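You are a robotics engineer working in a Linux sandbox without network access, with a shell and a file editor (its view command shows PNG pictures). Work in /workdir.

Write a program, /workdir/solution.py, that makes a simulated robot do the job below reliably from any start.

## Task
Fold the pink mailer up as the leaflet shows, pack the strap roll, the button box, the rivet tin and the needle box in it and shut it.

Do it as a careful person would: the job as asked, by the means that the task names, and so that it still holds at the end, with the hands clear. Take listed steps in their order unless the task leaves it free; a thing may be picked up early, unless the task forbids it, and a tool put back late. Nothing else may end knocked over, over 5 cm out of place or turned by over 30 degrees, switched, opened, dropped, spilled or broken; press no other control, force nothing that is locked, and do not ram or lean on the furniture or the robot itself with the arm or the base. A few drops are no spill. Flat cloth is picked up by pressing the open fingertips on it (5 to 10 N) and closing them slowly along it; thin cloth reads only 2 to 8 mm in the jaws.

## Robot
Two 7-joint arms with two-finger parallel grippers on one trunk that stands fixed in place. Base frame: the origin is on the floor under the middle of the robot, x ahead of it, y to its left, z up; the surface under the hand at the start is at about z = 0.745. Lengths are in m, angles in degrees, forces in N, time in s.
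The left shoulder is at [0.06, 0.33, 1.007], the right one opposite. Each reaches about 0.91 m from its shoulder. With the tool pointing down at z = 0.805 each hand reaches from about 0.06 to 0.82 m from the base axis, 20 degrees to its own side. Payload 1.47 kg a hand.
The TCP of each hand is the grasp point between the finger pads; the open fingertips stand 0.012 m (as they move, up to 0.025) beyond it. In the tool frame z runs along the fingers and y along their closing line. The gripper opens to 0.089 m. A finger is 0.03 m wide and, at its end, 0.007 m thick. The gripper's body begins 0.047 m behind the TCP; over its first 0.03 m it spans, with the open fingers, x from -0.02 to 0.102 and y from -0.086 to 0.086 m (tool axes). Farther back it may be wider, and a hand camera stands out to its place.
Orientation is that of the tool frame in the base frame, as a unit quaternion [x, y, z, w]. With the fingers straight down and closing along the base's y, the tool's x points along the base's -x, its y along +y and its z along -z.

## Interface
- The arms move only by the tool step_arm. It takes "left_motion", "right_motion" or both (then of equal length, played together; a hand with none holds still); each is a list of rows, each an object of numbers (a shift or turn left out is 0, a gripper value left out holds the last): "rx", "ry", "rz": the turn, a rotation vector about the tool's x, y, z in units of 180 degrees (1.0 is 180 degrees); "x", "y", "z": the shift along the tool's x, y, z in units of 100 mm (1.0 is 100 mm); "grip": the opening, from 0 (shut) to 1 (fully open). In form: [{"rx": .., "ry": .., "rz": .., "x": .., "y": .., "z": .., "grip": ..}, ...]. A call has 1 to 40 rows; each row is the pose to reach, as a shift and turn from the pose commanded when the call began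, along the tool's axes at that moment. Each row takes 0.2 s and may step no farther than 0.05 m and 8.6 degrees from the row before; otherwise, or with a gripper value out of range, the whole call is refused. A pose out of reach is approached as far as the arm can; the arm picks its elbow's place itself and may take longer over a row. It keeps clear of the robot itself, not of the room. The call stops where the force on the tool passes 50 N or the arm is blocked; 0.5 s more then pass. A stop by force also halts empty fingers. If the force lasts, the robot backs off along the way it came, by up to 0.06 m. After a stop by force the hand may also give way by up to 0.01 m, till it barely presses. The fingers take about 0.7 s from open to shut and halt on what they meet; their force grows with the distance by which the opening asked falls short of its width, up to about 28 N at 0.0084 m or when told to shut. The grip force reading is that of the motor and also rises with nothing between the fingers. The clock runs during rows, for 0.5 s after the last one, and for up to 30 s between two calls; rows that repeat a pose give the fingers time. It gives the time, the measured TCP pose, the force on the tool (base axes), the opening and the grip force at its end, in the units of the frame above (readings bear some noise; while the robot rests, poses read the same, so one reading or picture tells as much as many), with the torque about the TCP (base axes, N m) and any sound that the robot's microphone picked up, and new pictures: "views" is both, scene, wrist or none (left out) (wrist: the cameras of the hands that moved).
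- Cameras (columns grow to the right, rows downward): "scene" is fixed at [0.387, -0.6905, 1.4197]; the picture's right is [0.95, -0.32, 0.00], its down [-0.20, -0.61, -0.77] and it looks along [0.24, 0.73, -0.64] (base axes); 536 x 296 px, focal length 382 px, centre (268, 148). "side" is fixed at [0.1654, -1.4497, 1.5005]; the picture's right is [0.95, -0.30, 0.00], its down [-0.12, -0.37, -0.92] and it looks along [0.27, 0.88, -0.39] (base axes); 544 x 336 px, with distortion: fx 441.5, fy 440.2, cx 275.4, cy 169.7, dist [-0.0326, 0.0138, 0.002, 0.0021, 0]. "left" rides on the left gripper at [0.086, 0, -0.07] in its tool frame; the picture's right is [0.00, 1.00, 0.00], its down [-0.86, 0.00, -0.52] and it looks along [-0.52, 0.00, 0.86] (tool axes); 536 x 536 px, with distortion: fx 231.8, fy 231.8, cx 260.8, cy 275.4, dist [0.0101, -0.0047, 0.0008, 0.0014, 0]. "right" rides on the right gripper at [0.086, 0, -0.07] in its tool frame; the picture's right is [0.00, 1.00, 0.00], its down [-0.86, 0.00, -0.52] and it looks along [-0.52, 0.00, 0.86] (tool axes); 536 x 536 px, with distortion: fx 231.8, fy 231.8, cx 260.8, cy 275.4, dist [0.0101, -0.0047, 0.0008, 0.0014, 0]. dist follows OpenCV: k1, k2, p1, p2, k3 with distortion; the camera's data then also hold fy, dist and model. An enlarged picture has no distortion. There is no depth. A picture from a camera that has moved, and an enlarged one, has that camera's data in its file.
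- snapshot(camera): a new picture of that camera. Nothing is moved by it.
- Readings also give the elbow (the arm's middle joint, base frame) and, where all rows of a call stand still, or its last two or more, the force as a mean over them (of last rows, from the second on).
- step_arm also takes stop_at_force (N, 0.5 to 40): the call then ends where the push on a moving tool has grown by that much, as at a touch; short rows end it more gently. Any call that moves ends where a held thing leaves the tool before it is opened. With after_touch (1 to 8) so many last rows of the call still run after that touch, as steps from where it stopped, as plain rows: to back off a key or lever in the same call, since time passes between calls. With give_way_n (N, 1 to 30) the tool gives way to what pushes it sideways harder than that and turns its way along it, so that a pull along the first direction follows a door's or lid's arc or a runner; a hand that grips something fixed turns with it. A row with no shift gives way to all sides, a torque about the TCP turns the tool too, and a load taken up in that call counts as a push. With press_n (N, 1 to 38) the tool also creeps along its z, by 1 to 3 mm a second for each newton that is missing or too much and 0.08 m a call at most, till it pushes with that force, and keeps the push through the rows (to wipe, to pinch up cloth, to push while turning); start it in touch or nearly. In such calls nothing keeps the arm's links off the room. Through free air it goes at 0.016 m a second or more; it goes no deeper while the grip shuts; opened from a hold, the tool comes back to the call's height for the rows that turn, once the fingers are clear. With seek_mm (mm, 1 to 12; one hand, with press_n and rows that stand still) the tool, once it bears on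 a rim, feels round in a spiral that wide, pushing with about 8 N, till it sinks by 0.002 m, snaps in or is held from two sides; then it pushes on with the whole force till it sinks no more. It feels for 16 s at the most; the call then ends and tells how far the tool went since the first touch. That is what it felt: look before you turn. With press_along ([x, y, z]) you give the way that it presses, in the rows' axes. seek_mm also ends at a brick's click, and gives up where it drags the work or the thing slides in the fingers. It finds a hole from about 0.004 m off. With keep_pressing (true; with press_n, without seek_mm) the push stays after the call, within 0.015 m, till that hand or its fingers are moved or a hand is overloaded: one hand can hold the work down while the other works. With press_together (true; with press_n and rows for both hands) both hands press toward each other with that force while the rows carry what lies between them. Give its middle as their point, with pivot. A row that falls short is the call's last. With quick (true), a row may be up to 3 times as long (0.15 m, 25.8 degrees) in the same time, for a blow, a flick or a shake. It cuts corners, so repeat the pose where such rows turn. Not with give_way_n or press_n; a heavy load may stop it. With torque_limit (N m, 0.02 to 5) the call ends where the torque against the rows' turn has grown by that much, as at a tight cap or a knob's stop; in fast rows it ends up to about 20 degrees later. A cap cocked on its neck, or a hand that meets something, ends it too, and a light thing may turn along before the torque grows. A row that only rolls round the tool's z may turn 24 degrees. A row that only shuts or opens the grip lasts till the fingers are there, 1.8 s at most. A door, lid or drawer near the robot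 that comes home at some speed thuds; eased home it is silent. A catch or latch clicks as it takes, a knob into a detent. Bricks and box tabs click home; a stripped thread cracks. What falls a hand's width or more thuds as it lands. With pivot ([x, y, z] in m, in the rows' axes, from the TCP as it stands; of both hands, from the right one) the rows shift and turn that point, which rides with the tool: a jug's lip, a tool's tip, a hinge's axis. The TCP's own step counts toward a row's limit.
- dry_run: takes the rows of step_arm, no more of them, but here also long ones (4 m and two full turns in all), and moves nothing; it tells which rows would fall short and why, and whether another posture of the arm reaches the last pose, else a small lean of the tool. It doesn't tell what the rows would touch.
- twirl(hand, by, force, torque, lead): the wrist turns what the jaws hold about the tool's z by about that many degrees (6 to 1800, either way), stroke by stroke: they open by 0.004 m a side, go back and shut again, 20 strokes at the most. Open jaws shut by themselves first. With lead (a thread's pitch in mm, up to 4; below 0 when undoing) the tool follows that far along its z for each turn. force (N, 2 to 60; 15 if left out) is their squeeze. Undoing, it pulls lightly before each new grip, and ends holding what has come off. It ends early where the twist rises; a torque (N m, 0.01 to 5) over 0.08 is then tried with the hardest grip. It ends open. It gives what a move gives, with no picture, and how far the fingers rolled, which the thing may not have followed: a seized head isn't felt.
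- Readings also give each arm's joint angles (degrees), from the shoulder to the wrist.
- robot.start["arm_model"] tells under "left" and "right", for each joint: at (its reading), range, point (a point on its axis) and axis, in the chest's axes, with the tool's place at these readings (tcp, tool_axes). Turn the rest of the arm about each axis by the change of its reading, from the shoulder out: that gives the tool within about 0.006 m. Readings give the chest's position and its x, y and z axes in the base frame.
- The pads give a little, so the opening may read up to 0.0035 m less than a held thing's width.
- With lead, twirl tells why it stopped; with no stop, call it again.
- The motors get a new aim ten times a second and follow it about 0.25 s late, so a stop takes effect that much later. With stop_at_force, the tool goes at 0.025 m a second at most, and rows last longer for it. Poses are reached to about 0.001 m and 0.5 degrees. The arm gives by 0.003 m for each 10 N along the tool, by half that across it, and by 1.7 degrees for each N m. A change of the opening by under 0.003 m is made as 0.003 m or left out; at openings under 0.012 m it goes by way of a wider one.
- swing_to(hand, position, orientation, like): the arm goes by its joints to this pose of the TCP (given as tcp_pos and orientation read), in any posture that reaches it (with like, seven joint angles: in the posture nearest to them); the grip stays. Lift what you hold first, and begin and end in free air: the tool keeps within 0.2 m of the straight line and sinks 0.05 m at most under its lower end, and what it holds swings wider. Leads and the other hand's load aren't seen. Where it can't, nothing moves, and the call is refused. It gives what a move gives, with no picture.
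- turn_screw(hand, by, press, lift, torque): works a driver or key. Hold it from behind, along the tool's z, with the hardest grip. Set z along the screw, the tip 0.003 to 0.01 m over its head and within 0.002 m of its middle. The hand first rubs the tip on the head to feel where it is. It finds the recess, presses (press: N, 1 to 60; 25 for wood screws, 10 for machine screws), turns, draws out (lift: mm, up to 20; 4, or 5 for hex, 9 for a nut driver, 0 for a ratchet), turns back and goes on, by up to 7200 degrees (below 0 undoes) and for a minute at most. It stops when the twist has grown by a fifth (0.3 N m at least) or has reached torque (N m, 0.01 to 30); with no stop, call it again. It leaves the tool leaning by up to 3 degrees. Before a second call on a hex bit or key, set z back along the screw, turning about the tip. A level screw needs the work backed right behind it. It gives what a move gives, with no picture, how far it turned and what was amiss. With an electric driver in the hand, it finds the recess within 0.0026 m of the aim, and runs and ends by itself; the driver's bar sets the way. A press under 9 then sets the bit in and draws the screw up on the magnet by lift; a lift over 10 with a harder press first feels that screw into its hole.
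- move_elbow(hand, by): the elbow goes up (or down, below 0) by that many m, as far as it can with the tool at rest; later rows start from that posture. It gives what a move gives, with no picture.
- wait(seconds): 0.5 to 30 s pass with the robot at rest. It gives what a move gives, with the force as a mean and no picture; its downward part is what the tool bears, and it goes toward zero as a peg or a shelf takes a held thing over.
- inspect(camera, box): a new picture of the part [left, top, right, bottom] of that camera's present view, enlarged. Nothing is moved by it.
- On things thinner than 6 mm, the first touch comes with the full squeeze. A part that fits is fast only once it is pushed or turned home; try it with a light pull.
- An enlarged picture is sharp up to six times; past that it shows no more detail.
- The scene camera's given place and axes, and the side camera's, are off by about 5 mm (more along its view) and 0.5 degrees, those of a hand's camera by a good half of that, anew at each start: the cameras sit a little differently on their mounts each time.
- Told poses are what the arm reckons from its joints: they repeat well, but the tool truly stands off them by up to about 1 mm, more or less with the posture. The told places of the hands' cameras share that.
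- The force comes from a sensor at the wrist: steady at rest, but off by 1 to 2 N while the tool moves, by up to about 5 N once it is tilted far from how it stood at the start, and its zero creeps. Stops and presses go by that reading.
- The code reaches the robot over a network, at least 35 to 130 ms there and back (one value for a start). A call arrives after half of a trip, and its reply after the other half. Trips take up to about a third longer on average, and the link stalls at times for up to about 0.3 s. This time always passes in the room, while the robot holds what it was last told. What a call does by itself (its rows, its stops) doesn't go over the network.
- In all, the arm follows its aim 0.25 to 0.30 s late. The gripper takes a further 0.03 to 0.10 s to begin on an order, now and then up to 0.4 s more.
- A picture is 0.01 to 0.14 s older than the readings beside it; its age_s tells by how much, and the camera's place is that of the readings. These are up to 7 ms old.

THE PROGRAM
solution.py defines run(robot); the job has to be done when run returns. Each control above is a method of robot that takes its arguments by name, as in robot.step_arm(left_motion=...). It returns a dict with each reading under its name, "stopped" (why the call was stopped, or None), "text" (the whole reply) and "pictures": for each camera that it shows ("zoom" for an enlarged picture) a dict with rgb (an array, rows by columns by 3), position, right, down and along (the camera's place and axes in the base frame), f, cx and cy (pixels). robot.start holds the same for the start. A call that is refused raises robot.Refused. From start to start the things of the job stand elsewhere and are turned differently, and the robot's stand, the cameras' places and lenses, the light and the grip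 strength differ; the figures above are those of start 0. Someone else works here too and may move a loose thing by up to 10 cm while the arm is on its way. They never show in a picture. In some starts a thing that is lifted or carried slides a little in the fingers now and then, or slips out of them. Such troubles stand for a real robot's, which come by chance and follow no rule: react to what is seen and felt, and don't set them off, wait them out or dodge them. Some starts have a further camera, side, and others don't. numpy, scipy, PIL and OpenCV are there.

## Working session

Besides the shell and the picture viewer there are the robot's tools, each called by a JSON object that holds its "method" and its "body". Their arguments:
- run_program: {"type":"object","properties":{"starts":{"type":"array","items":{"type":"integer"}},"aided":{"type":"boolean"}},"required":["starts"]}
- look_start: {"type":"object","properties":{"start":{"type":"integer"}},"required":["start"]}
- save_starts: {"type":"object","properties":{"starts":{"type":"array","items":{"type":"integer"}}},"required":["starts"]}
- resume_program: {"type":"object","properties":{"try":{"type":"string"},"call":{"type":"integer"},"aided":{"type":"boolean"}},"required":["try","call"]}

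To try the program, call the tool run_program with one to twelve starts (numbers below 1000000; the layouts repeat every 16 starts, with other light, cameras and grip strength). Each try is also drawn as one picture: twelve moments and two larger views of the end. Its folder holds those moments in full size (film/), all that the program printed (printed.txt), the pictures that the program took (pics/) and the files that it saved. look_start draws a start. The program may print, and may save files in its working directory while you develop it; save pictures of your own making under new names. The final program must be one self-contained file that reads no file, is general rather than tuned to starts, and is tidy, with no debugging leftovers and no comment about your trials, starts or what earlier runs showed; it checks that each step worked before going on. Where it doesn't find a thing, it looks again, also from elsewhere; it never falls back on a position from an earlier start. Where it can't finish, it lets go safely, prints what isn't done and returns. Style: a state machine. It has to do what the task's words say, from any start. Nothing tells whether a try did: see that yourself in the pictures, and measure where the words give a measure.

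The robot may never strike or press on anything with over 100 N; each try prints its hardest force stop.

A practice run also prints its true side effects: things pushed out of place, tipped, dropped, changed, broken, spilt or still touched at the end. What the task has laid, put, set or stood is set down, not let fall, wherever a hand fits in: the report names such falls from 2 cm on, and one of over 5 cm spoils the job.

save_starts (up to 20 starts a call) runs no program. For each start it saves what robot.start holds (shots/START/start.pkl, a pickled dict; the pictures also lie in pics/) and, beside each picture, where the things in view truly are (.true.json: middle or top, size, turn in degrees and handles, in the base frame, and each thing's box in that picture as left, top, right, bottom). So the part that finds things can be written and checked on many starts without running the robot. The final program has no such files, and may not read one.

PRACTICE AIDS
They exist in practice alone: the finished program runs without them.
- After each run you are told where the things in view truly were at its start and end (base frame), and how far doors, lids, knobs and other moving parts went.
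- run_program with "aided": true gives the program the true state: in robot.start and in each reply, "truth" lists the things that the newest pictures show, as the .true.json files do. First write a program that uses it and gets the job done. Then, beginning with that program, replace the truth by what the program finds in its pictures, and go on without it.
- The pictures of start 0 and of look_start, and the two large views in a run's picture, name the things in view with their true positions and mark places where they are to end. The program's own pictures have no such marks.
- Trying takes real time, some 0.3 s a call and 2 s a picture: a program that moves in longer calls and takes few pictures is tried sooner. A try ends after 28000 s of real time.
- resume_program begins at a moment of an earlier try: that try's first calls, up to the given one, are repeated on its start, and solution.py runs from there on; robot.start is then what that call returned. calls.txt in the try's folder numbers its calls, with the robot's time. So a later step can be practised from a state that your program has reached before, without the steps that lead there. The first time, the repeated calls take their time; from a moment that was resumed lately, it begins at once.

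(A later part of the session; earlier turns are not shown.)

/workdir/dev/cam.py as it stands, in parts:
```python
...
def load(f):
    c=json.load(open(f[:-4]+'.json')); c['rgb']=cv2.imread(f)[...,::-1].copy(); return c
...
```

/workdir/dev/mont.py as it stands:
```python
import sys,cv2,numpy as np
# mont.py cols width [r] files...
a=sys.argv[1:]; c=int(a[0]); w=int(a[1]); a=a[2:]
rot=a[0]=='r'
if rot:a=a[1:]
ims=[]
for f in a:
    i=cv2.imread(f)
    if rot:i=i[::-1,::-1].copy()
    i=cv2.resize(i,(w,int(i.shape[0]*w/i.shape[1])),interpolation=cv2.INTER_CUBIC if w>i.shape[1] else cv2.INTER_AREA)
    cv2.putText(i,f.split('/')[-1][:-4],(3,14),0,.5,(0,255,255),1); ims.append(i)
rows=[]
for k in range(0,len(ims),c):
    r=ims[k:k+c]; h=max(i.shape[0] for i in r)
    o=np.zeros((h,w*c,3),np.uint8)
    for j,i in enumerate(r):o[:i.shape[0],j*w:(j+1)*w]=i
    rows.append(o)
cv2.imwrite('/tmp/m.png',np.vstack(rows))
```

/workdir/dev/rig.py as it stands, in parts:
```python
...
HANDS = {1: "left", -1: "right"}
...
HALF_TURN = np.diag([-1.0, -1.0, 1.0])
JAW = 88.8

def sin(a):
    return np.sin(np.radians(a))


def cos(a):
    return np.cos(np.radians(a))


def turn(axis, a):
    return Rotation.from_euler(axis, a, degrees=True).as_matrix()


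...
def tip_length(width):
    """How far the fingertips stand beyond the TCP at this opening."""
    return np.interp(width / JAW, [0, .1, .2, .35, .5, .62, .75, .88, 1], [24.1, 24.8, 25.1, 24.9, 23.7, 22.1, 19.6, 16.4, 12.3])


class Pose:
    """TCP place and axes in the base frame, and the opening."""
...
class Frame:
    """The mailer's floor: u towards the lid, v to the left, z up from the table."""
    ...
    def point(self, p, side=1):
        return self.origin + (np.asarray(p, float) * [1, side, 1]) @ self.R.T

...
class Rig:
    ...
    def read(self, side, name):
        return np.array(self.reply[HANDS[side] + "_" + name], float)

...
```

View /tmp/m.png

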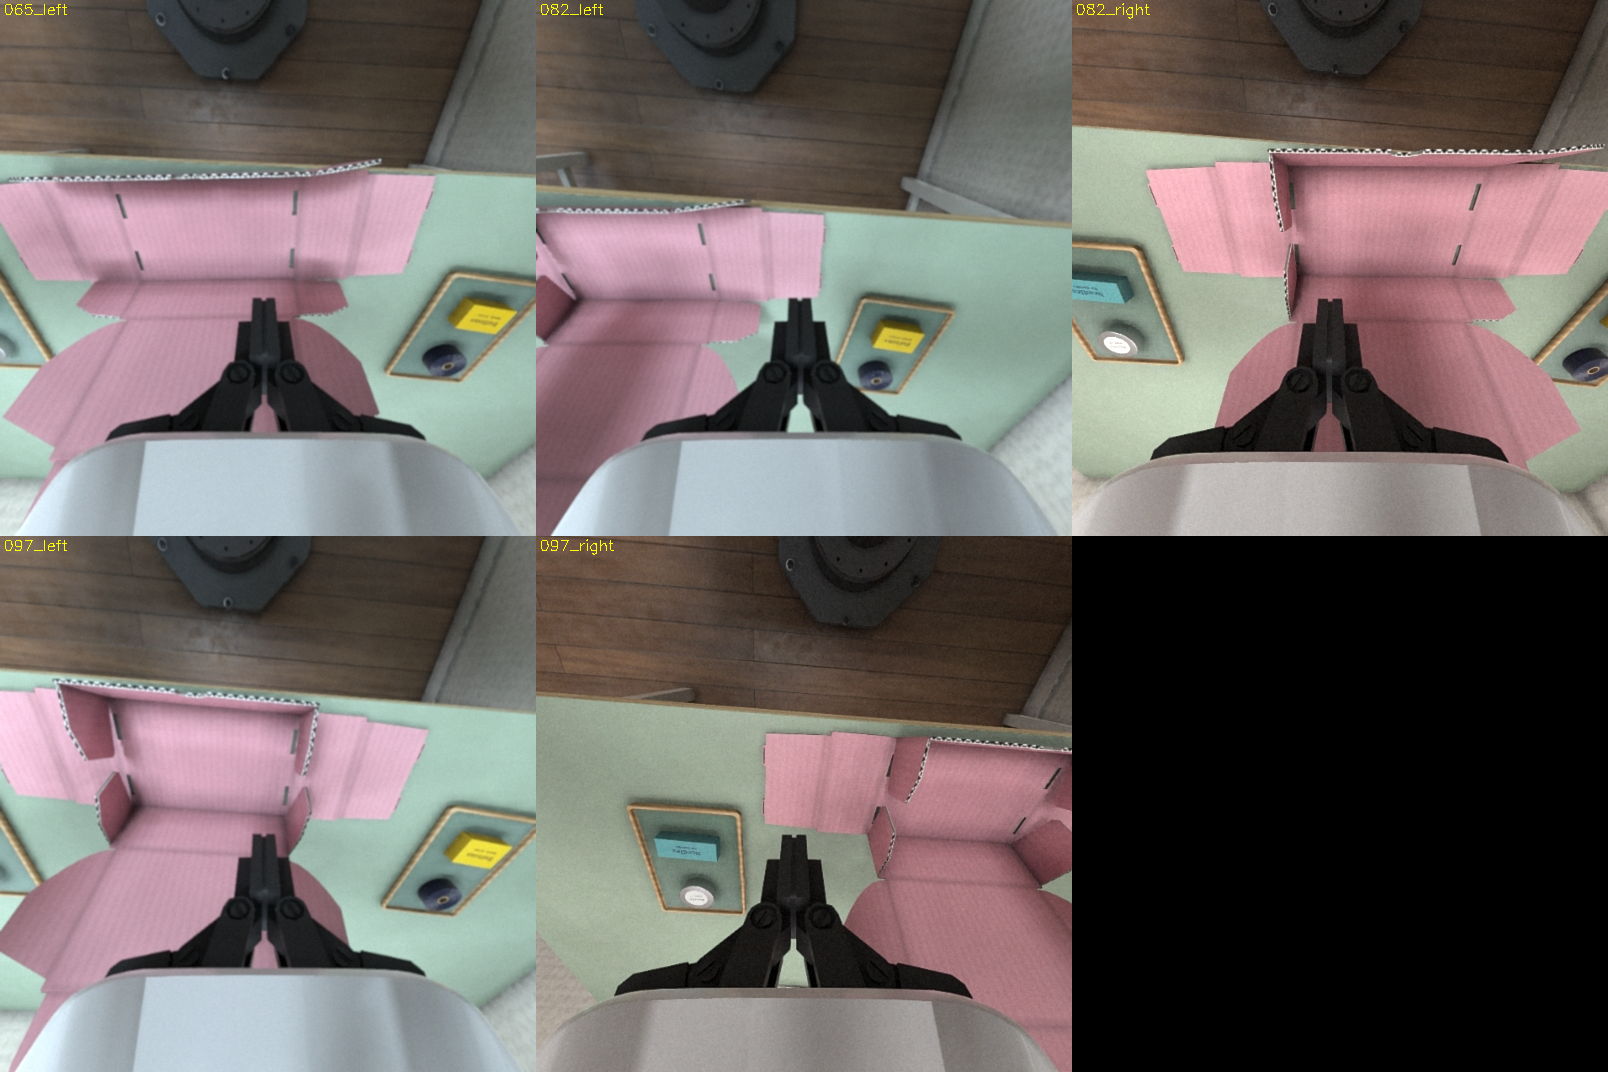

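```bash
cd /workdir; cat > dev/see.py <<'E'


# ---------------------------------------------------------------- the mailer's shape

def rectangle(u0, u1, v0, v1):
    return [(u0, v0), (u1, v0), (u1, v1), (u0, v1)]


def mailer_panels():
    """name: (parent, point on the crease, direction away from it, outline), all in the flat blank."""
    notch = [(-124 + 10 * sin(a), -10 * cos(a)) for a in range(0, 181, 30)]
    panels = {"floor": (None, (0, 0), (1, 0), rectangle(-61.5, 61.5, -98, 98)),
              "front": ("floor", (-61.5, 0), (-1, 0), [(-61.5, -95), (-124, -95), *notch, (-124, 95), (-61.5, 95)]),
              "back": ("floor", (61.5, 0), (1, 0), rectangle(61.5, 124.5, -95, 95)),
              "lid": ("back", (124.5, 0), (1, 0), rectangle(124.5, 244.3, -87, 87)),
              "tuck": ("lid", (244.3, 0), (1, 0), rectangle(244.3, 298, -81, 81))}
    ear = [(64, 95), (122, 95), (120, 128), (107, 151.5), (64, 151.5)]
    wing = [(125, 87), (134, 107), (155, 127), (177, 141), (216, 141), (233, 90), (233, 87)]
    tabs = [(55.5, 228), (41, 228), (40, 231), (22, 231), (21, 228)]
    inner = [(-58, 168), (58, 168), *tabs, *[(-u, v) for u, v in tabs[::-1]]]
    for s, side in HANDS.items():
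        for name, parent, v, outline in (("front ear", "front", 95, [(-u, v) for u, v in ear]), ("back ear", "back", 95, ear),
                                         ("outer", "floor", 98, rectangle(-63, 63, 98, 161)),
                                         ("top", side + " outer", 161, rectangle(-58, 58, 161, 168)),
                                         ("inner", side + " top", 168, inner), ("wing", "lid", 87, wing)):
            panels[f"{side} {name}"] = (parent, (0, s * v), (0, s), [(a, s * b) for a, b in outline])
    return panels


PANELS = mailer_panels()
SLOTS = [rectangle(e * 19, e * 44, s * 89.5, s * 93) for e in (1, -1) for s in (1, -1)]


def placements(shape):
    """Rotation and shift that take each panel from the flat blank to the base frame."""
    box = Frame(shape["x"], shape["y"], shape["yaw"])
    placed = {"floor": (box.R, box.origin)}
    for name, (parent, (u, v), (du, dv), _) in list(PANELS.items())[1:]:
        fold = turn("y", -du * shape.get(name, 0)) if du else turn("x", dv * shape.get(name, 0))
        crease = np.array([u, v, CARD / 2])
        R, shift = placed[parent]
        placed[name] = (R @ fold, shift + R @ (crease - fold @ crease))
    return placed


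def lifted(outline, z):
    return np.column_stack([outline, np.full(len(outline), z)])


# ---------------------------------------------------------------- pictures

class View:
    """An undistorted hand-camera picture with its colours told relative to the table's."""

    def __init__(self, picture, table=None):
        self.K = np.array([[picture["f"], 0, picture["cx"] - .5], [0, picture.get("fy", picture["f"]), picture["cy"] - .5], [0, 0, 1]])
        self.rgb = cv2.undistort(np.ascontiguousarray(picture["rgb"]), self.K, np.array(picture.get("dist", np.zeros(5)), float))
        self.place = 1000 * np.array(picture["position"], float)
        self.axes = np.column_stack([picture["right"], picture["down"], picture["along"]])
        logs = np.log(cv2.GaussianBlur(self.rgb.astype(np.float32), (0, 0), .7) + 6)
        colour = np.dstack([logs[..., 0] - logs[..., 1], logs[..., 2] - logs[..., 1], logs[..., 1]])
        self.table = self.table_colour(colour) if table is None else table
        self.red, self.blue, self.light = np.moveaxis(colour - self.table, 2, 0)
        self.pink = np.clip((self.red + self.blue - .26) / .2, 0, 1) * np.clip((self.red - .14) / .08, 0, 1) \
            * np.clip((self.blue - .02) / .06, 0, 1) * (self.light > -1.4)
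        black = cv2.morphologyEx((self.light < -1.45).astype(np.uint8), cv2.MORPH_OPEN, np.ones((5, 5), np.uint8))
        self.clear = 1 - cv2.dilate(black, np.ones((7, 7), np.uint8)).astype(np.float32)
        self.clear[420:], self.clear[:3], self.clear[:, :3], self.clear[:, -3:] = 0, 0, 0, 0

    @staticmethod
    def table_colour(colour):
        """The table is the large, bright, greenest part of the picture."""
        pixels = cv2.blur(colour, (7, 7))[:420:3, ::3].reshape(-1, 3)
        pixels = pixels[pixels[:, 2] > np.percentile(pixels[:, 2], 90) - .6]
        magenta = pixels[:, 0] + pixels[:, 1]
        return np.median(pixels[magenta < np.percentile(magenta, 8) + .06], axis=0)

    def project(self, points):
        seen = (points - self.place) @ self.axes
        return (seen / np.maximum(seen[..., 2:], 8)) @ self.K[:2].T

    def on_plane(self, pixels, z):
        rays = np.column_stack([pixels, np.ones(len(pixels))]) @ np.linalg.inv(self.K).T @ self.axes.T
        return self.place + rays * ((z - self.place[2]) / rays[:, 2:])

    def draw(self, shape):
        """Where the picture would be pink: on the card's faces, but not on its cut edges."""
        canvas = np.zeros((2 * len(self.rgb),) * 2, np.uint8)
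        fixed = lambda points: np.round((self.project(points) * 2 + .5) * 16).astype(np.int32)
        layers = []
        for name, (R, shift) in placements(shape).items():
            outline = PANELS[name][3]
            faces = [lifted(outline, z) @ R.T + shift for z in (0, CARD)]
            middle = faces[0].mean(axis=0)
            if (self.place - middle) @ R[:, 2] < 0:
                faces.reverse()
            layers.append((middle[2] > TABLE + 6, -np.linalg.norm(self.place - middle), name, faces))
        for raised, _, name, (far, near) in sorted(layers, key=lambda layer: layer[:2]):
            near_px, far_px = fixed(near), fixed(far)
            for i in CUTS[name] if raised else ():
                cv2.fillConvexPoly(canvas, np.array([near_px[i - 1], near_px[i], far_px[i], far_px[i - 1]]), 0, shift=4)
            cv2.fillPoly(canvas, [near_px], 255, shift=4)
        box = Frame(shape["x"], shape["y"], shape["yaw"])
        for slot in SLOTS if shape.get("slots", True) else ():
            cv2.fillPoly(canvas, [fixed(box.point(lifted(slot, CARD)))], 0, shift=4)
        return cv2.resize(canvas, None, fx=.5, fy=.5, interpolation=cv2.INTER_AREA).astype(np.float32) / 255


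def cut_edges(name):
    """Indices of the outline's edges that are cut, not creased."""
    outline = np.array(PANELS[name][3], float)
    creases = [(np.array(at), np.array(way)) for other, (parent, at, way, _) in PANELS.items() if parent and name in (other, parent)]
    return [i for i in range(len(outline)) if not any(np.abs((outline[[i - 1, i]] - at) @ way).max() < .1 for at, way in creases)]


CUTS = {name: cut_edges(name) for name in PANELS}


def misfit(views, shape, blur):
    parts = []
    for view in views:
        gap = (view.draw(shape) - view.pink) * view.clear
        shrink = max(1, int(blur / 1.5))
        gap = cv2.resize(gap, None, fx=1 / shrink, fy=1 / shrink, interpolation=cv2.INTER_AREA)
        parts.append(cv2.GaussianBlur(gap, (0, 0), blur / shrink).ravel() * shrink)
    return np.concatenate(parts)


def fit(views, shape, names, blurs=(8, 8, 4, 4, 2, 2, 1.2, 1.2)):
    """Adjusts the named values of the shape till its drawing matches the pictures."""
    shape = dict(shape)
    for blur in blurs:
        now = misfit(views, shape, blur)
        steps = np.array([{"x": .4, "y": .4, "yaw": .15}.get(name, .4) * blur for name in names])
        slopes = np.array([(misfit(views, {**shape, name: shape.get(name, 0) + step}, blur) -
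                            misfit(views, {**shape, name: shape.get(name, 0) - step}, blur)) / 2 for name, step in zip(names, steps)])
        used = np.abs(slopes).max(axis=0) > 1e-3
        slopes, now = slopes[:, used], now[used]
        weighted = slopes / (1 + (now / (.6 * max(1, int(blur / 1.5)))) ** 2)
        change = np.linalg.solve(weighted @ slopes.T + .3 * np.eye(len(names)), -weighted @ now)
        for name, amount in zip(names, np.clip(change, -6, 6) * steps):
            shape[name] = shape.get(name, 0) + amount
    return shape
E
sed -i 's/^JAW = 88.8/JAW = 88.8\nTABLE = 745.0\nCARD = 3.0/' dev/rig.py
cat > dev/off.py <<'E'
# offline helpers
import pickle,json,glob,time,sys
exec(open('/workdir/dev/rig.py').read()); exec(open('/workdir/dev/see.py').read())
def truth(i):
    T={}
    for f in glob.glob(f'/workdir/shots/{i}/pics/*.true.json'):
        for t in json.load(open(f))['things']: T[t['name']]=t
    return T
def start(i): return pickle.load(open(f'/workdir/shots/{i}/start.pkl','rb'))
def pic(f):
    c=json.load(open(f[:-4]+'.json')); c['rgb']=cv2.imread(f)[...,::-1].copy(); return c
def overlay(v,shape,scale=1):
    d=v.draw(shape); im=v.rgb[...,::-1].copy()
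    im=cv2.resize(im,None,fx=scale,fy=scale,interpolation=cv2.INTER_CUBIC); d=cv2.resize(d,None,fx=scale,fy=scale,interpolation=cv2.INTER_CUBIC)
    cs,_=cv2.findContours((d>.5).astype(np.uint8),cv2.RETR_LIST,cv2.CHAIN_APPROX_NONE); cv2.drawContours(im,cs,-1,(0,255,0),1); return im
E
cat > /tmp/a.py <<'E'
exec(open('/workdir/dev/off.py').read())
for i in range(16):
    b=truth(i)['pink mailer']; s=start(i); t=dict(x=1000*b['centre'][0],y=1000*b['centre'][1],yaw=b['yaw']+90); o=''
    for h in('left','right'):
        v=View(s['pictures'][h]); t0=time.time()
        f=fit([v],{**t,'x':t['x']+8,'yaw':t['yaw']+3},['x','y','yaw'])
        o+=' | %5.1f %5.1f %5.1f  %.1fs'%(*[f[k]-t[k] for k in t],time.time()-t0)
        if i in(0,3): cv2.imwrite(f'/tmp/o{i}{h}.png',overlay(v,f,2)); cv2.imwrite(f'/tmp/p{i}{h}.png',v.pink*200+55*(1-v.clear))
    print(i,o,v.table.round(2))
E
python3 /tmp/a.py; python3 dev/mont.py 2 900 /tmp/o0right.png /tmp/o3left.png /tmp/p0right.png /tmp/p3left.png
```

```text
0  |  -2.9   3.7  -0.2  0.1s |  -1.3  -2.1  -0.3  0.1s [-0.07 -0.12  5.22]
1  |   3.5  -0.5  -0.2  0.1s |  -0.6  -6.0  -0.3  0.1s [-0.15 -0.12  5.15]
2  |  -5.5  -1.6   0.2  0.1s |  -1.9   2.7   0.4  0.1s [-0.07 -0.17  4.91]
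3  |   6.8   2.1  -0.0  0.1s |  -3.2  -0.6  -0.3  0.1s [-0.09 -0.16  5.19]
4  |   1.0   1.5   0.8  0.1s |  -4.5  -3.4   0.1  0.1s [-0.07 -0.17  4.99]
5  |  -8.3   1.5  -0.7  0.1s |   0.6  -2.9   0.1  0.1s [-0.11 -0.09  5.22]
6  |   1.1  -0.1  -0.3  0.1s |  -1.8  -0.1  -0.2  0.1s [-0.08 -0.17  5.29]
7  |   1.4  -0.9   0.2  0.1s |  -2.3   6.8   0.7  0.1s [-0.09 -0.13  5.19]
8  |  -6.4  -5.0   0.4  0.1s |  -2.0  -1.5   0.4  0.1s [-0.09 -0.15  5.08]
9  |  -0.0   1.3  -0.1  0.1s |  -2.6  -2.2  -0.2  0.1s [-0.05 -0.14  5.09]
10  |  -1.9  -1.9  -0.3  0.1s |  -1.6  -1.9  -0.5  0.1s [-0.08 -0.13  5.17]
11  |   2.6   5.7   0.5  0.1s |   3.7   3.6   0.1  0.1s [ 0.   -0.18  4.99]
12  |  -3.5  -3.3  -0.3  0.1s |   1.2   1.5  -0.5  0.1s [-0.04 -0.22  5.02]
13  |   1.8   4.6   0.3  0.1s |   5.4  -4.6   0.2  0.1s [-0.1  -0.09  5.18]
14  |   1.3   5.2  -0.1  0.1s |   0.8  -1.5  -0.7  0.1s [-0.11 -0.12  5.32]
15  |  -0.2   1.3   0.2  0.1s |  -2.0   3.0   0.3  0.1s [-0.08 -0.15  5.24][ WARN:0@0.353] global loadsave.cpp:1063 imwrite_ Unsupported depth image for selected encoder is fallbacked to CV_8U.
```

View /tmp/m.png

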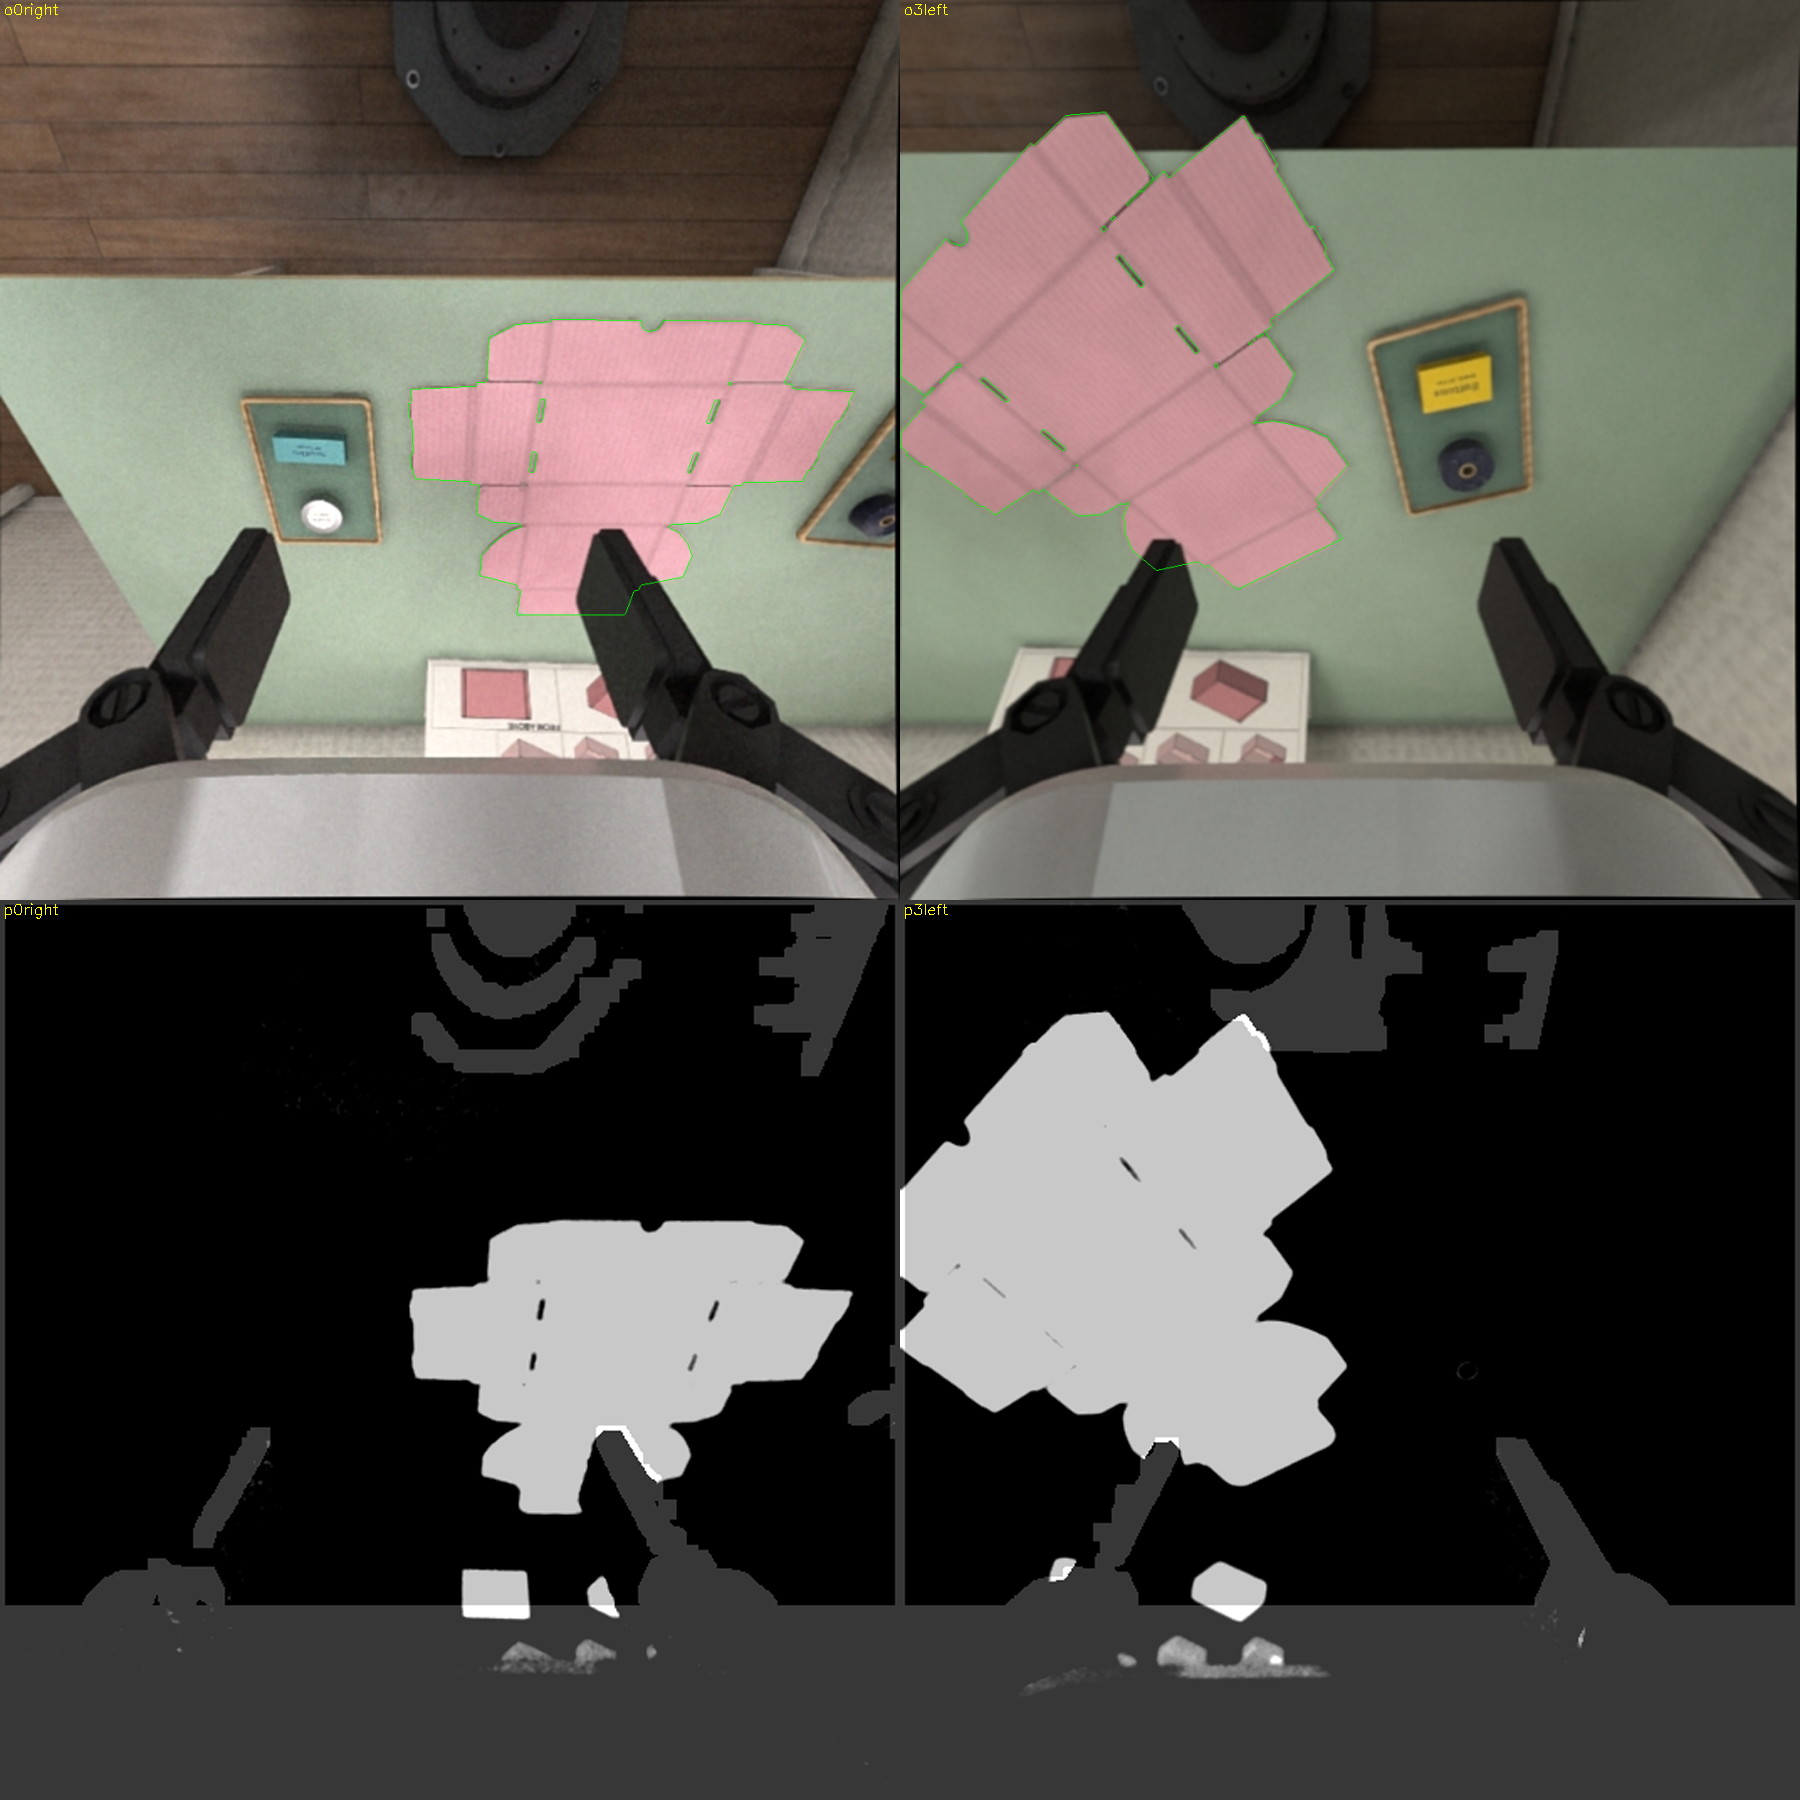

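```bash
cd /workdir; python3 - <<'E'
s=open('dev/see.py').read()
a=s.index('# ---------------------------------------------------------------- pictures')
s=s[:a]+'''def cut_edges(name):
    """Indices of the outline's edges that are cut, not creased."""
    outline = np.array(PANELS[name][3], float)
    creases = [(np.array(at), np.array(way)) for other, (parent, at, way, _) in PANELS.items() if parent and name in (other, parent)]
    return [i for i in range(len(outline)) if not any(np.abs((outline[[i - 1, i]] - at) @ way).max() < .1 for at, way in creases)]


CUTS = {name: cut_edges(name) for name in PANELS}


# ---------------------------------------------------------------- pictures

MOUNT = ("pitch", "pan", "roll", "right", "down", "along")      # a hand camera's offsets from its told place
OPEN_TIP = np.array([15.0, 47.0, 12.3])                         # what the camera sees as the end of an open finger


class View:
    """An undistorted hand-camera picture with its colours told relative to the table's."""

    def __init__(self, hand, picture, tool, table=None):
        self.hand, self.tool = hand, tool
        self.K = np.array([[picture["f"], 0, picture["cx"] - .5], [0, picture.get("fy", picture["f"]), picture["cy"] - .5], [0, 0, 1]])
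        self.rgb = cv2.undistort(np.ascontiguousarray(picture["rgb"]), self.K, np.array(picture.get("dist", np.zeros(5)), float))
        self.told = 1000 * np.array(picture["position"], float), np.column_stack([picture["right"], picture["down"], picture["along"]])
        self.mount({})
        logs = np.log(cv2.GaussianBlur(self.rgb.astype(np.float32), (0, 0), .7) + 6)
        colour = np.dstack([logs[..., 0] - logs[..., 1], logs[..., 2] - logs[..., 1], logs[..., 1]]).astype(np.float32)
        self.table = self.table_colour(colour) if table is None else table
        self.red, self.blue, self.light = np.moveaxis(colour - self.table, 2, 0)
        self.pink = ramp(self.red + self.blue, .26, .46) * ramp(self.red, .14, .22) * ramp(self.blue, .02, .08) * (self.light > -1.4)
        self.clear = self.unhidden()

    @staticmethod
    def table_colour(colour):
        """The table is the large, bright, greenest part of the picture."""
        pixels = cv2.blur(colour, (7, 7))[:420:3, ::3].reshape(-1, 3)
        pixels = pixels[pixels[:, 2] > np.percentile(pixels[:, 2], 90) - .6]
        magenta = pixels[:, 0] + pixels[:, 1]
        return np.median(pixels[magenta < np.percentile(magenta, 8) + .06], axis=0)

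    def unhidden(self):
        """The part of the picture that the hand itself leaves free."""
        hidden = np.zeros(self.pink.shape, np.uint8)
        half, tip = self.tool.width / 2, tip_length(self.tool.width)
        for s in (1, -1):
            for block in ([(0, 0), (8, 0), (0, 42), (16, 42)], [(-14, 40), (18, 36), (-25, 62), (55, 60)]):
                corners = np.array([(x, s * (half + y), tip - back) for y, back in block for x in (-16, 16)])
                cv2.fillConvexPoly(hidden, cv2.convexHull(self.project(self.tool.p + corners @ self.tool.R.T).astype(np.int32)), 1)
        hidden = cv2.dilate(hidden, np.ones((17, 17), np.uint8))
        hidden[410:], hidden[:3], hidden[:, :3], hidden[:, -3:] = 1, 1, 1, 1
        return 1 - hidden.astype(np.float32)

    def mount(self, model):
        offsets = np.array([model.get(f"{self.hand} {name}", 0) for name in MOUNT])
        place, axes = self.told
        self.place, self.axes = place + axes @ offsets[3:], axes @ turn("xyz", offsets[:3])
        return self

    def project(self, points):
        seen = (points - self.place) @ self.axes
        return (seen / np.maximum(seen[..., 2:], 8)) @ self.K[:2].T

    def on_plane(self, pixels, z):
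        rays = np.column_stack([pixels, np.ones(len(pixels))]) @ np.linalg.inv(self.K).T @ self.axes.T
        return self.place + rays * ((z - self.place[2]) / rays[:, 2:])

    def fingertips(self):
        """Pairs of a fingertip's place and the pixel where it shows, for fully open fingers."""
        found = []
        for s in (1, -1) if self.tool.width > JAW - 1 else ():
            tip = self.tool.p + self.tool.R @ (OPEN_TIP * [1, s, 1])
            left, top = np.round(self.project(tip)).astype(int) - 24
            patch = np.exp(self.light[top:top + 48, left:left + 48])
            ground = np.percentile(patch[:8], 10)
            dark = 1 - ramp(patch, .35 * ground, .85 * ground)
            rows = np.flatnonzero((dark > .5).sum(axis=1) > 5)
            if ground > .55 and len(rows) and 8 < rows[0] < 38:
                end = dark[rows[0] - 4:rows[0] + 4]
                column = end[5:].sum(axis=0) @ np.arange(48) / end[5:].sum()
                row = rows[0] + 3.5 - end[:, int(column) - 2:int(column) + 4].sum(axis=0).mean()
                found.append((tip, np.array([left + column, top + row])))
        return found

    def draw(self, model):
        """Where the picture would be pink: on the card's faces, but not on its cut edges."""
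        self.mount(model)
        canvas = np.zeros((2 * len(self.rgb),) * 2, np.uint8)
        fixed = lambda points: np.round((self.project(points) * 2 + .5) * 16).astype(np.int32)
        layers = []
        for name, (R, shift) in placements(model).items():
            faces = [lifted(PANELS[name][3], z) @ R.T + shift for z in (0, CARD)]
            middle = faces[0].mean(axis=0)
            if (self.place - middle) @ R[:, 2] < 0:
                faces.reverse()
            layers.append((middle[2] > TABLE + 6, -np.linalg.norm(self.place - middle), name, faces))
        for raised, _, name, (far, near) in sorted(layers, key=lambda layer: layer[:2]):
            near, far = fixed(near), fixed(far)
            for i in CUTS[name] if raised else ():
                cv2.fillConvexPoly(canvas, np.array([near[i - 1], near[i], far[i], far[i - 1]]), 0, shift=4)
            cv2.fillPoly(canvas, [near], 255, shift=4)
        return cv2.resize(canvas, None, fx=.5, fy=.5, interpolation=cv2.INTER_AREA).astype(np.float32) / 255


def ramp(x, low, high):
    return np.clip((x - low) / (high - low), 0, 1)


def misfit(views, model, blur):
    shrink, parts = max(1, int(blur / 1.5)), []
    for view in views:
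        gap = cv2.resize((view.draw(model) - view.pink) * view.clear, None, fx=1 / shrink, fy=1 / shrink, interpolation=cv2.INTER_AREA)
        parts.append(cv2.GaussianBlur(gap, (0, 0), blur / shrink).ravel() * shrink)
    return np.concatenate(parts)


def fit(views, model, names, blurs=(8, 8, 4, 4, 2, 2, 1.2, 1.2), also=lambda model: []):
    """Adjusts the named values of the model till its drawing matches the pictures."""
    model = dict(model)
    for blur in blurs:
        errors = lambda changes: np.concatenate([misfit(views, {**model, **changes}, blur), also({**model, **changes})])
        steps = np.array([.12 if name.split()[-1] in ("yaw", *MOUNT[:3]) else .4 for name in names]) * blur
        slopes = np.array([errors({name: model.get(name, 0) + step}) - errors({name: model.get(name, 0) - step})
                           for name, step in zip(names, steps)]) / 2
        used = np.abs(slopes).max(axis=0) > 1e-3
        slopes, now = slopes[:, used], errors({})[used]
        change = np.linalg.solve(slopes @ slopes.T + .1 * np.eye(len(names)), -slopes @ now)
        for name, amount in zip(names, change * steps * min(1, 6 / (np.abs(change).max() + 1e-6))):
            model[name] = model.get(name, 0) + amount
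    return model


def calibrate(views, model):
    """Finds the flat blank and, from its perspective and the fingertips, how the cameras really sit."""
    names = [f"{hand} {name}" for hand in sorted({view.hand for view in views}) for name in MOUNT]
    spread = np.tile([.4] * 3 + [3] * 3, len(names) // 6)
    tips = [(view, *tip) for view in views for tip in view.mount({}).fingertips()]

    def also(trial):
        return np.concatenate([[trial.get(name, 0) for name in names] / spread] +
                              [2 * (view.mount(trial).project(place) - pixel) for view, place, pixel in tips])
    return fit(views, model, ["x", "y", "yaw"] + names, (4, 3, 2, 2, 1.5, 1.5), also)
'''
s=s.replace('''SLOTS = [rectangle(e * 19, e * 44, s * 89.5, s * 93) for e in (1, -1) for s in (1, -1)]\n''','').replace('shape)','model)').replace('shape[','model[').replace('shape.get','model.get').replace('pink.model)','pink.shape)')
open('dev/see.py','w').write(s)
E
cat >> dev/off.py <<'E'
def tool(s,h): return Pose(1000*np.array(s[h+'_tcp_pos']),Rotation.from_quat(s[h+'_orientation']).as_matrix(),1000*s[h+'_width'])
def fview(f,width=0,table=None):
    c=pic(f); A=np.column_stack([c['right'],c['down'],c['along']])
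    C=np.column_stack([[0,1,0],[-.8567,0,-.5159],[-.5159,0,.8567]]); R=A@C.T
    return View(f[:-4].split('_')[-1],c,Pose(1000*np.array(c['position'])-R@[86,0,-70],R,width),table)
E
cat > /tmp/a.py <<'E'
exec(open('/workdir/dev/off.py').read())
np.set_printoptions(precision=1,suppress=True,linewidth=200)
E=[];D=[]
for i in range(16):
    b=truth(i)['pink mailer']; s=start(i); t=dict(x=1000*b['centre'][0],y=1000*b['centre'][1],yaw=b['yaw']+90); o=''
    for h in('left','right'):
        v=View(h,s['pictures'][h],tool(s,h)); t0=time.time()
        tips=v.fingertips()
        f=calibrate([v],fit([v],{**t,'x':t['x']+8,'yaw':t['yaw']+3},['x','y','yaw']))
        e=[f[k]-t[k] for k in t]; m=np.array([f[h+' '+n] for n in MOUNT])
        if not(i in(4,5) and h=='left'): E.append(e+list(m))
        o+=' | %d %5.1f %5.1f %5.1f '%(len(tips),*e)+str(m)
        if len(tips)==2: D.append(np.concatenate([v.mount(f).project(p)-q for p,q in tips]))
        if i in(0,3): cv2.imwrite(f'/tmp/o{i}{h}.png',overlay(v,f,2)); cv2.imwrite(f'/tmp/p{i}{h}.png',(v.rgb[...,::-1]*(.5+.5*v.clear[...,None])).astype(np.uint8))
    print(i,o,'%.1f'%(time.time()-t0))
np.set_printoptions(precision=2)
print(np.mean(E,0),np.std(E,0),np.mean(D,0),np.std(D,0),sep='\n')
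E
python3 /tmp/a.py; python3 dev/mont.py 2 700 /tmp/o0right.png /tmp/p3left.png
```

```text
0  | 2   2.3  -7.4  -1.4 [-1.2 -1.1  1.   1.2 -0.1 -2.6] | 2   4.6   3.2  -0.2 [-0.7  0.7  0.1 -1.1 -0.9  4.9] 0.3
1  | 2   4.7  -3.0  -0.6 [-0.1 -0.7  0.1  2.6 -0.1  3.6] | 2  -2.4   1.1   0.3 [ 0.1  1.1 -0.   1.1 -1.2  4.2] 0.3
2  | 2  -0.2  -1.7  -0.0 [ 0.1 -0.5  0.1  1.2  2.5  9.7] | 2   1.7   1.8   0.5 [-0.3  0.3  0.  -1.5 -0.7  5.9] 0.3
3  | 2   5.2   0.4  -0.0 [-0.1 -0.4 -0.2  0.9 -2.4  0.5] | 2   1.9   3.8  -0.4 [-0.4  0.5  0.3 -0.4  0.8  4.4] 0.4
4  | 2   0.2   6.3   0.6 [-0.3 -0.   0.3  0.4  1.   7. ] | 2   3.8   3.5   0.2 [-0.7  0.9  0.1 -2.   2.   6.9] 0.3
5  | 1  -5.0  -1.4  -0.9 [-0.3  0.  -0.1 -2.4 -1.4  1.3] | 2   2.9   7.2   1.4 [-1.1  1.2 -1.  -1.8 -1.5  1.3] 0.3
6  | 2   7.9  -5.4  -0.4 [-1.4 -0.6 -0.1  1.5 -2.9  2. ] | 2   5.8   4.1   0.5 [-0.9  0.6 -0.5 -1.2  1.1  6.1] 0.3
7  | 1  -1.7   3.2   0.2 [ 0.2  0.  -0.   3.3 -1.4 -0.3] | 2   2.1   3.8   0.7 [-0.2  0.4  0.2 -3.6 -0.8 11.1] 0.3
8  | 1  -3.8   4.6   0.2 [-0.   0.5  0.2  2.6  0.7  4.6] | 2   0.4   2.5   1.1 [-0.3  1.  -0.2 -1.7 -0.8  7.2] 0.3
9  | 1   0.3   3.2  -0.0 [-0.3  0.1 -0.   3.  -0.7 -4.1] | 2   6.0   2.2  -0.1 [-0.7  0.5  0.3 -1.1  1.9  2.9] 0.3
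10  | 1  -1.8   3.1  -0.5 [-0.2  0.2  0.2  1.3 -2.4  2.7] | 2   0.8   3.5   0.1 [ 0.2  1.3  0.  -1.6  2.   7.4] 0.3
11  | 1   3.7   3.8   0.6 [-0.2 -0.  -0.   1.7  0.5 -4.6] | 2   5.7   3.4   0.0 [-0.4  0.5  0.  -2.6 -3.9  8.6] 0.3
12  | 2   2.2  -1.9  -0.6 [-0.4 -0.5  0.1  2.  -0.9 11. ] | 2   2.0   3.2  -0.4 [-0.1  0.6  0.1 -1.8 -0.8  3.5] 0.3
13  | 1   0.9   1.8   0.5 [ 0.4 -0.2 -0.4 -0.2  1.6 -2.9] | 1   1.4  -3.0   0.2 [-0.3  0.2  0.1 -0.2 -4.7 -2.4] 0.3
14  | 2   3.3   2.3   0.0 [-0.1 -0.4 -0.3  0.2 -0.4  2. ] | 2   3.6   2.0  -0.7 [-0.5  0.4  0.2  1.1 -2.5  4.1] 0.3
15  | 2   4.6  -3.1   0.3 [-0.8 -0.7 -0.3  4.  -1.7 -1.1] | 2   5.7   2.2   0.3 [-0.8  0.2  0.3 -4.  -0.4  1.6] 0.3
[ 2.45  1.47  0.06 -0.38  0.21  0.01  0.1  -0.6   3.27]
[2.73 3.2  0.55 0.43 0.61 0.32 2.03 1.73 4.2 ]
[-0.49 -0.26  0.49 -0.08]
[0.31 0.5  0.3  0.43]
```

View /tmp/m.png

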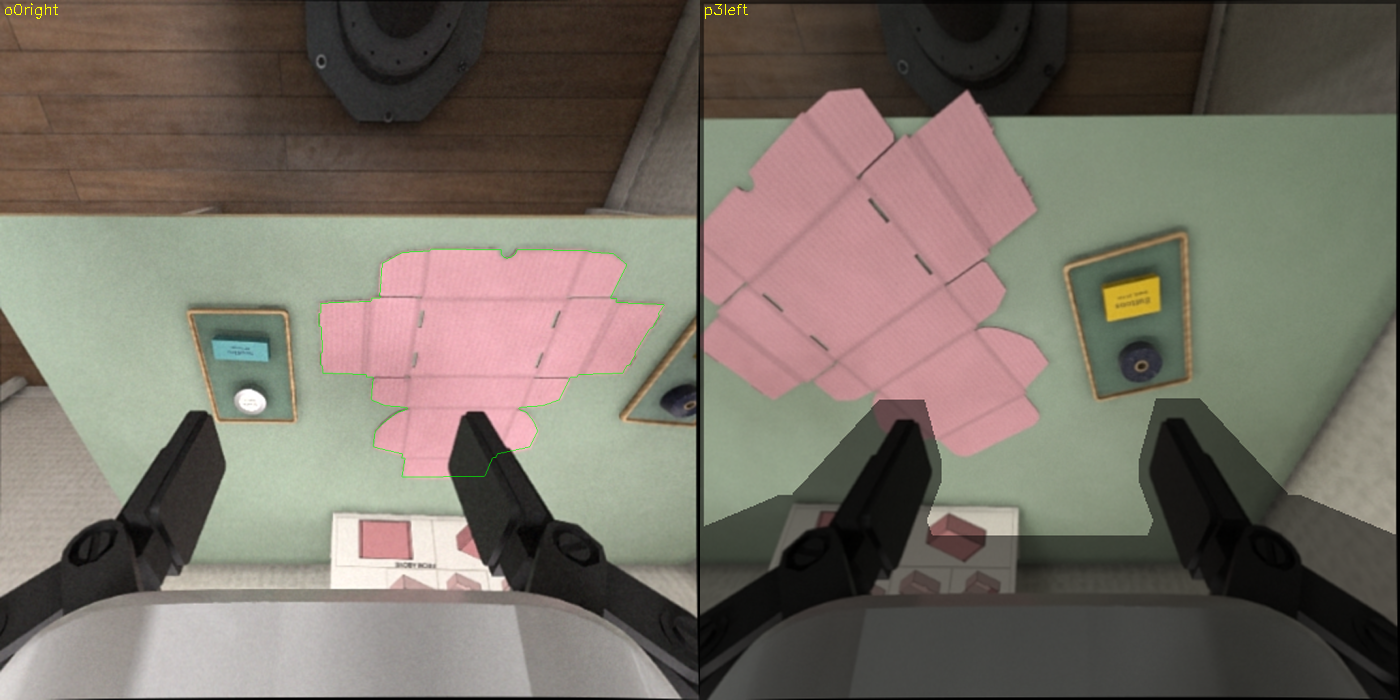

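```bash
cd /workdir; python3 - <<'E'
s=open('dev/see.py').read()
s=s.replace('''        return cv2.resize(canvas, None, fx=.5, fy=.5, interpolation=cv2.INTER_AREA).astype(np.float32) / 255
''','''        drawn = cv2.resize(canvas, None, fx=.5, fy=.5, interpolation=cv2.INTER_AREA).astype(np.float32) / 255
        rim = cv2.morphologyEx(drawn, cv2.MORPH_GRADIENT, cv2.getStructuringElement(cv2.MORPH_CROSS, (3, 3)))
        return drawn + rim * model.get(self.hand + " bleed", 0) / 2
''')
s=s.replace('MOUNT = ("pitch", "pan", "roll", "right", "down", "along")      # a hand camera\'s offsets from its told place','MOUNT = ("pitch", "pan", "roll", "right", "down", "along", "bleed")     # a hand camera\'s errors; bleed is of edges, in pixels')
s=s.replace('offsets[3:], axes','offsets[3:6], axes').replace('np.tile([.4] * 3 + [3] * 3, len(names) // 6)','np.resize([.3, .3, .3, 2, 2, 2, 1], len(names))')
open('dev/see.py','w').write(s)
E
cat >> /tmp/a.py <<'E'
acc=0;wt=0;accp=0
U,V=np.meshgrid(np.arange(-140,310,.5),np.arange(-245,245,.5),indexing='ij')
for i in range(16):
    b=truth(i)['pink mailer']; s=start(i); t=dict(x=1000*b['centre'][0],y=1000*b['centre'][1],yaw=b['yaw']+90)
    for h in('left','right'):
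        if i in(4,5) and h=='left': continue
        v=View(h,s['pictures'][h],tool(s,h)); f=calibrate([v],t); d=v.draw(f)
        P=v.project(Frame(f['x'],f['y'],f['yaw']).point(np.dstack([U,V,U*0+3]))).astype(np.float32)
        w=cv2.remap(v.clear,P,None,1); acc=acc+w*cv2.remap((v.pink-d).astype(np.float32),P,None,1); wt=wt+w
        accp=accp+w[...,None]*cv2.remap(v.rgb,P,None,2)
cv2.imwrite('/tmp/r1.png',np.clip(128+300*acc/(wt+.01),0,255).astype(np.uint8)); cv2.imwrite('/tmp/r2.png',(accp/(wt[...,None]+.01)).astype(np.uint8)[...,::-1])
E
python3 /tmp/a.py; python3 dev/mont.py 2 980 /tmp/r1.png /tmp/r2.png
```

```text
0  | 2  -1.0  -3.1  -1.2 [-0.7 -0.6  0.8 -0.1  0.9 -2.8 -1. ] | 2   1.3   0.6  -0.2 [-0.3  0.5  0.1 -0.6 -0.2  4.5 -0.7] 0.6
1  | 2   2.8  -0.4  -0.3 [ 0.3 -0.3 -0.   1.7  0.6  3.3 -0.5] | 2  -2.2  -0.1   0.1 [ 0.1  0.9  0.   1.6 -1.2  3.9 -0.4] 0.6
2  | 2   1.8   0.1   0.3 [-0.1 -0.1 -0.1  0.2  2.2  9.6 -0.4] | 2   0.0   0.1   0.4 [-0.   0.1 -0.1 -1.1 -0.3  5.4 -0.5] 0.6
3  | 2   3.2   0.2  -0.1 [ 0.3 -0.5 -0.2  1.  -1.8  0.6 -0.3] | 2  -0.1   2.4  -0.5 [-0.1  0.4  0.2 -0.1  1.2  4.3 -0.5] 0.7
4  | 2  -1.0   8.4   0.7 [-0.1  0.   0.3  0.2  1.2  6.8 -0.5] | 2   1.6  -0.4  -0.1 [-0.3  0.5  0.2 -1.   2.6  6.6 -0.8] 0.6
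5  | 1  -6.6  -1.1  -0.1 [-0.  -0.1 -0.  -2.5 -1.   0.2 -0.6] | 2  -0.5   3.9   1.3 [-0.6  0.9 -1.  -1.1 -0.6  1.2 -1. ] 0.6
6  | 2   3.2  -2.1  -0.3 [-0.7 -0.4 -0.   0.9 -1.6  1.1 -0.9] | 2   2.1   1.9   0.4 [-0.4  0.4 -0.4 -0.7  2.   6.1 -0.8] 0.5
7  | 1  -1.3   3.1   0.3 [ 0.2  0.  -0.   3.  -1.5  0.3 -0.2] | 2   0.5   0.7   0.4 [ 0.1  0.   0.4 -2.6 -0.2 10.9 -0.6] 0.6
8  | 1  -3.9   5.4   0.1 [-0.1  0.5  0.3  2.4  0.8  4.7 -0.2] | 2   0.4  -0.7   0.6 [-0.1  0.4  0.  -0.3 -0.5  6.9 -0.7] 0.6
9  | 1   0.1   2.7  -0.0 [-0.2  0.1  0.   2.4 -0.3 -2.5 -0.4] | 2   1.8   0.1   0.1 [-0.3  0.4  0.1 -0.8  2.8  2.6 -0.9] 0.6
10  | 1  -2.7   2.5  -0.4 [ 0.1  0.2  0.1  0.6 -1.9  4.1 -0.4] | 2   1.5   0.7  -0.2 [ 0.2  0.8 -0.  -0.6  1.9  7.5 -0.7] 0.6
11  | 1   2.4   4.2   0.7 [ 0.   0.  -0.1  1.   1.2 -3.3 -0.4] | 2   2.7   0.2   0.0 [-0.   0.1 -0.1 -1.9 -3.2  8.4 -0.8] 0.6
12  | 2   1.4  -1.1  -0.4 [-0.2 -0.4  0.1  1.7 -0.6 11.  -0.3] | 2   1.0   1.8  -0.4 [ 0.   0.4 -0.  -1.5 -0.4  3.3 -0.4] 0.6
13  | 1   1.0   2.6   0.2 [ 0.2 -0.1 -0.1 -0.5  1.7 -2.1 -0.4] | 1   1.5  -3.0   0.1 [-0.1  0.2  0.2  0.4 -4.  -1.5 -0.4] 0.6
14  | 2   1.1   3.6   0.1 [ 0.1 -0.2 -0.3 -0.  -0.1  1.6 -0.5] | 2   0.8  -0.1  -0.8 [-0.1  0.2  0.2  1.5 -1.8  4.  -0.7] 0.6
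15  | 2   0.9   0.2   0.3 [-0.4 -0.4 -0.2  3.4 -1.1 -1.5 -0.8] | 2   1.4   1.2   0.3 [-0.3  0.2  0.2 -3.9  0.6  1.6 -0.8] 0.5
[ 0.76  0.9   0.03 -0.11  0.14  0.01  0.17 -0.1   3.33 -0.58]
[1.66 2.01 0.47 0.26 0.39 0.29 1.63 1.63 3.92 0.23]
[-0.59 -0.14  0.59 -0.12]
[0.31 0.46 0.3  0.43]
```

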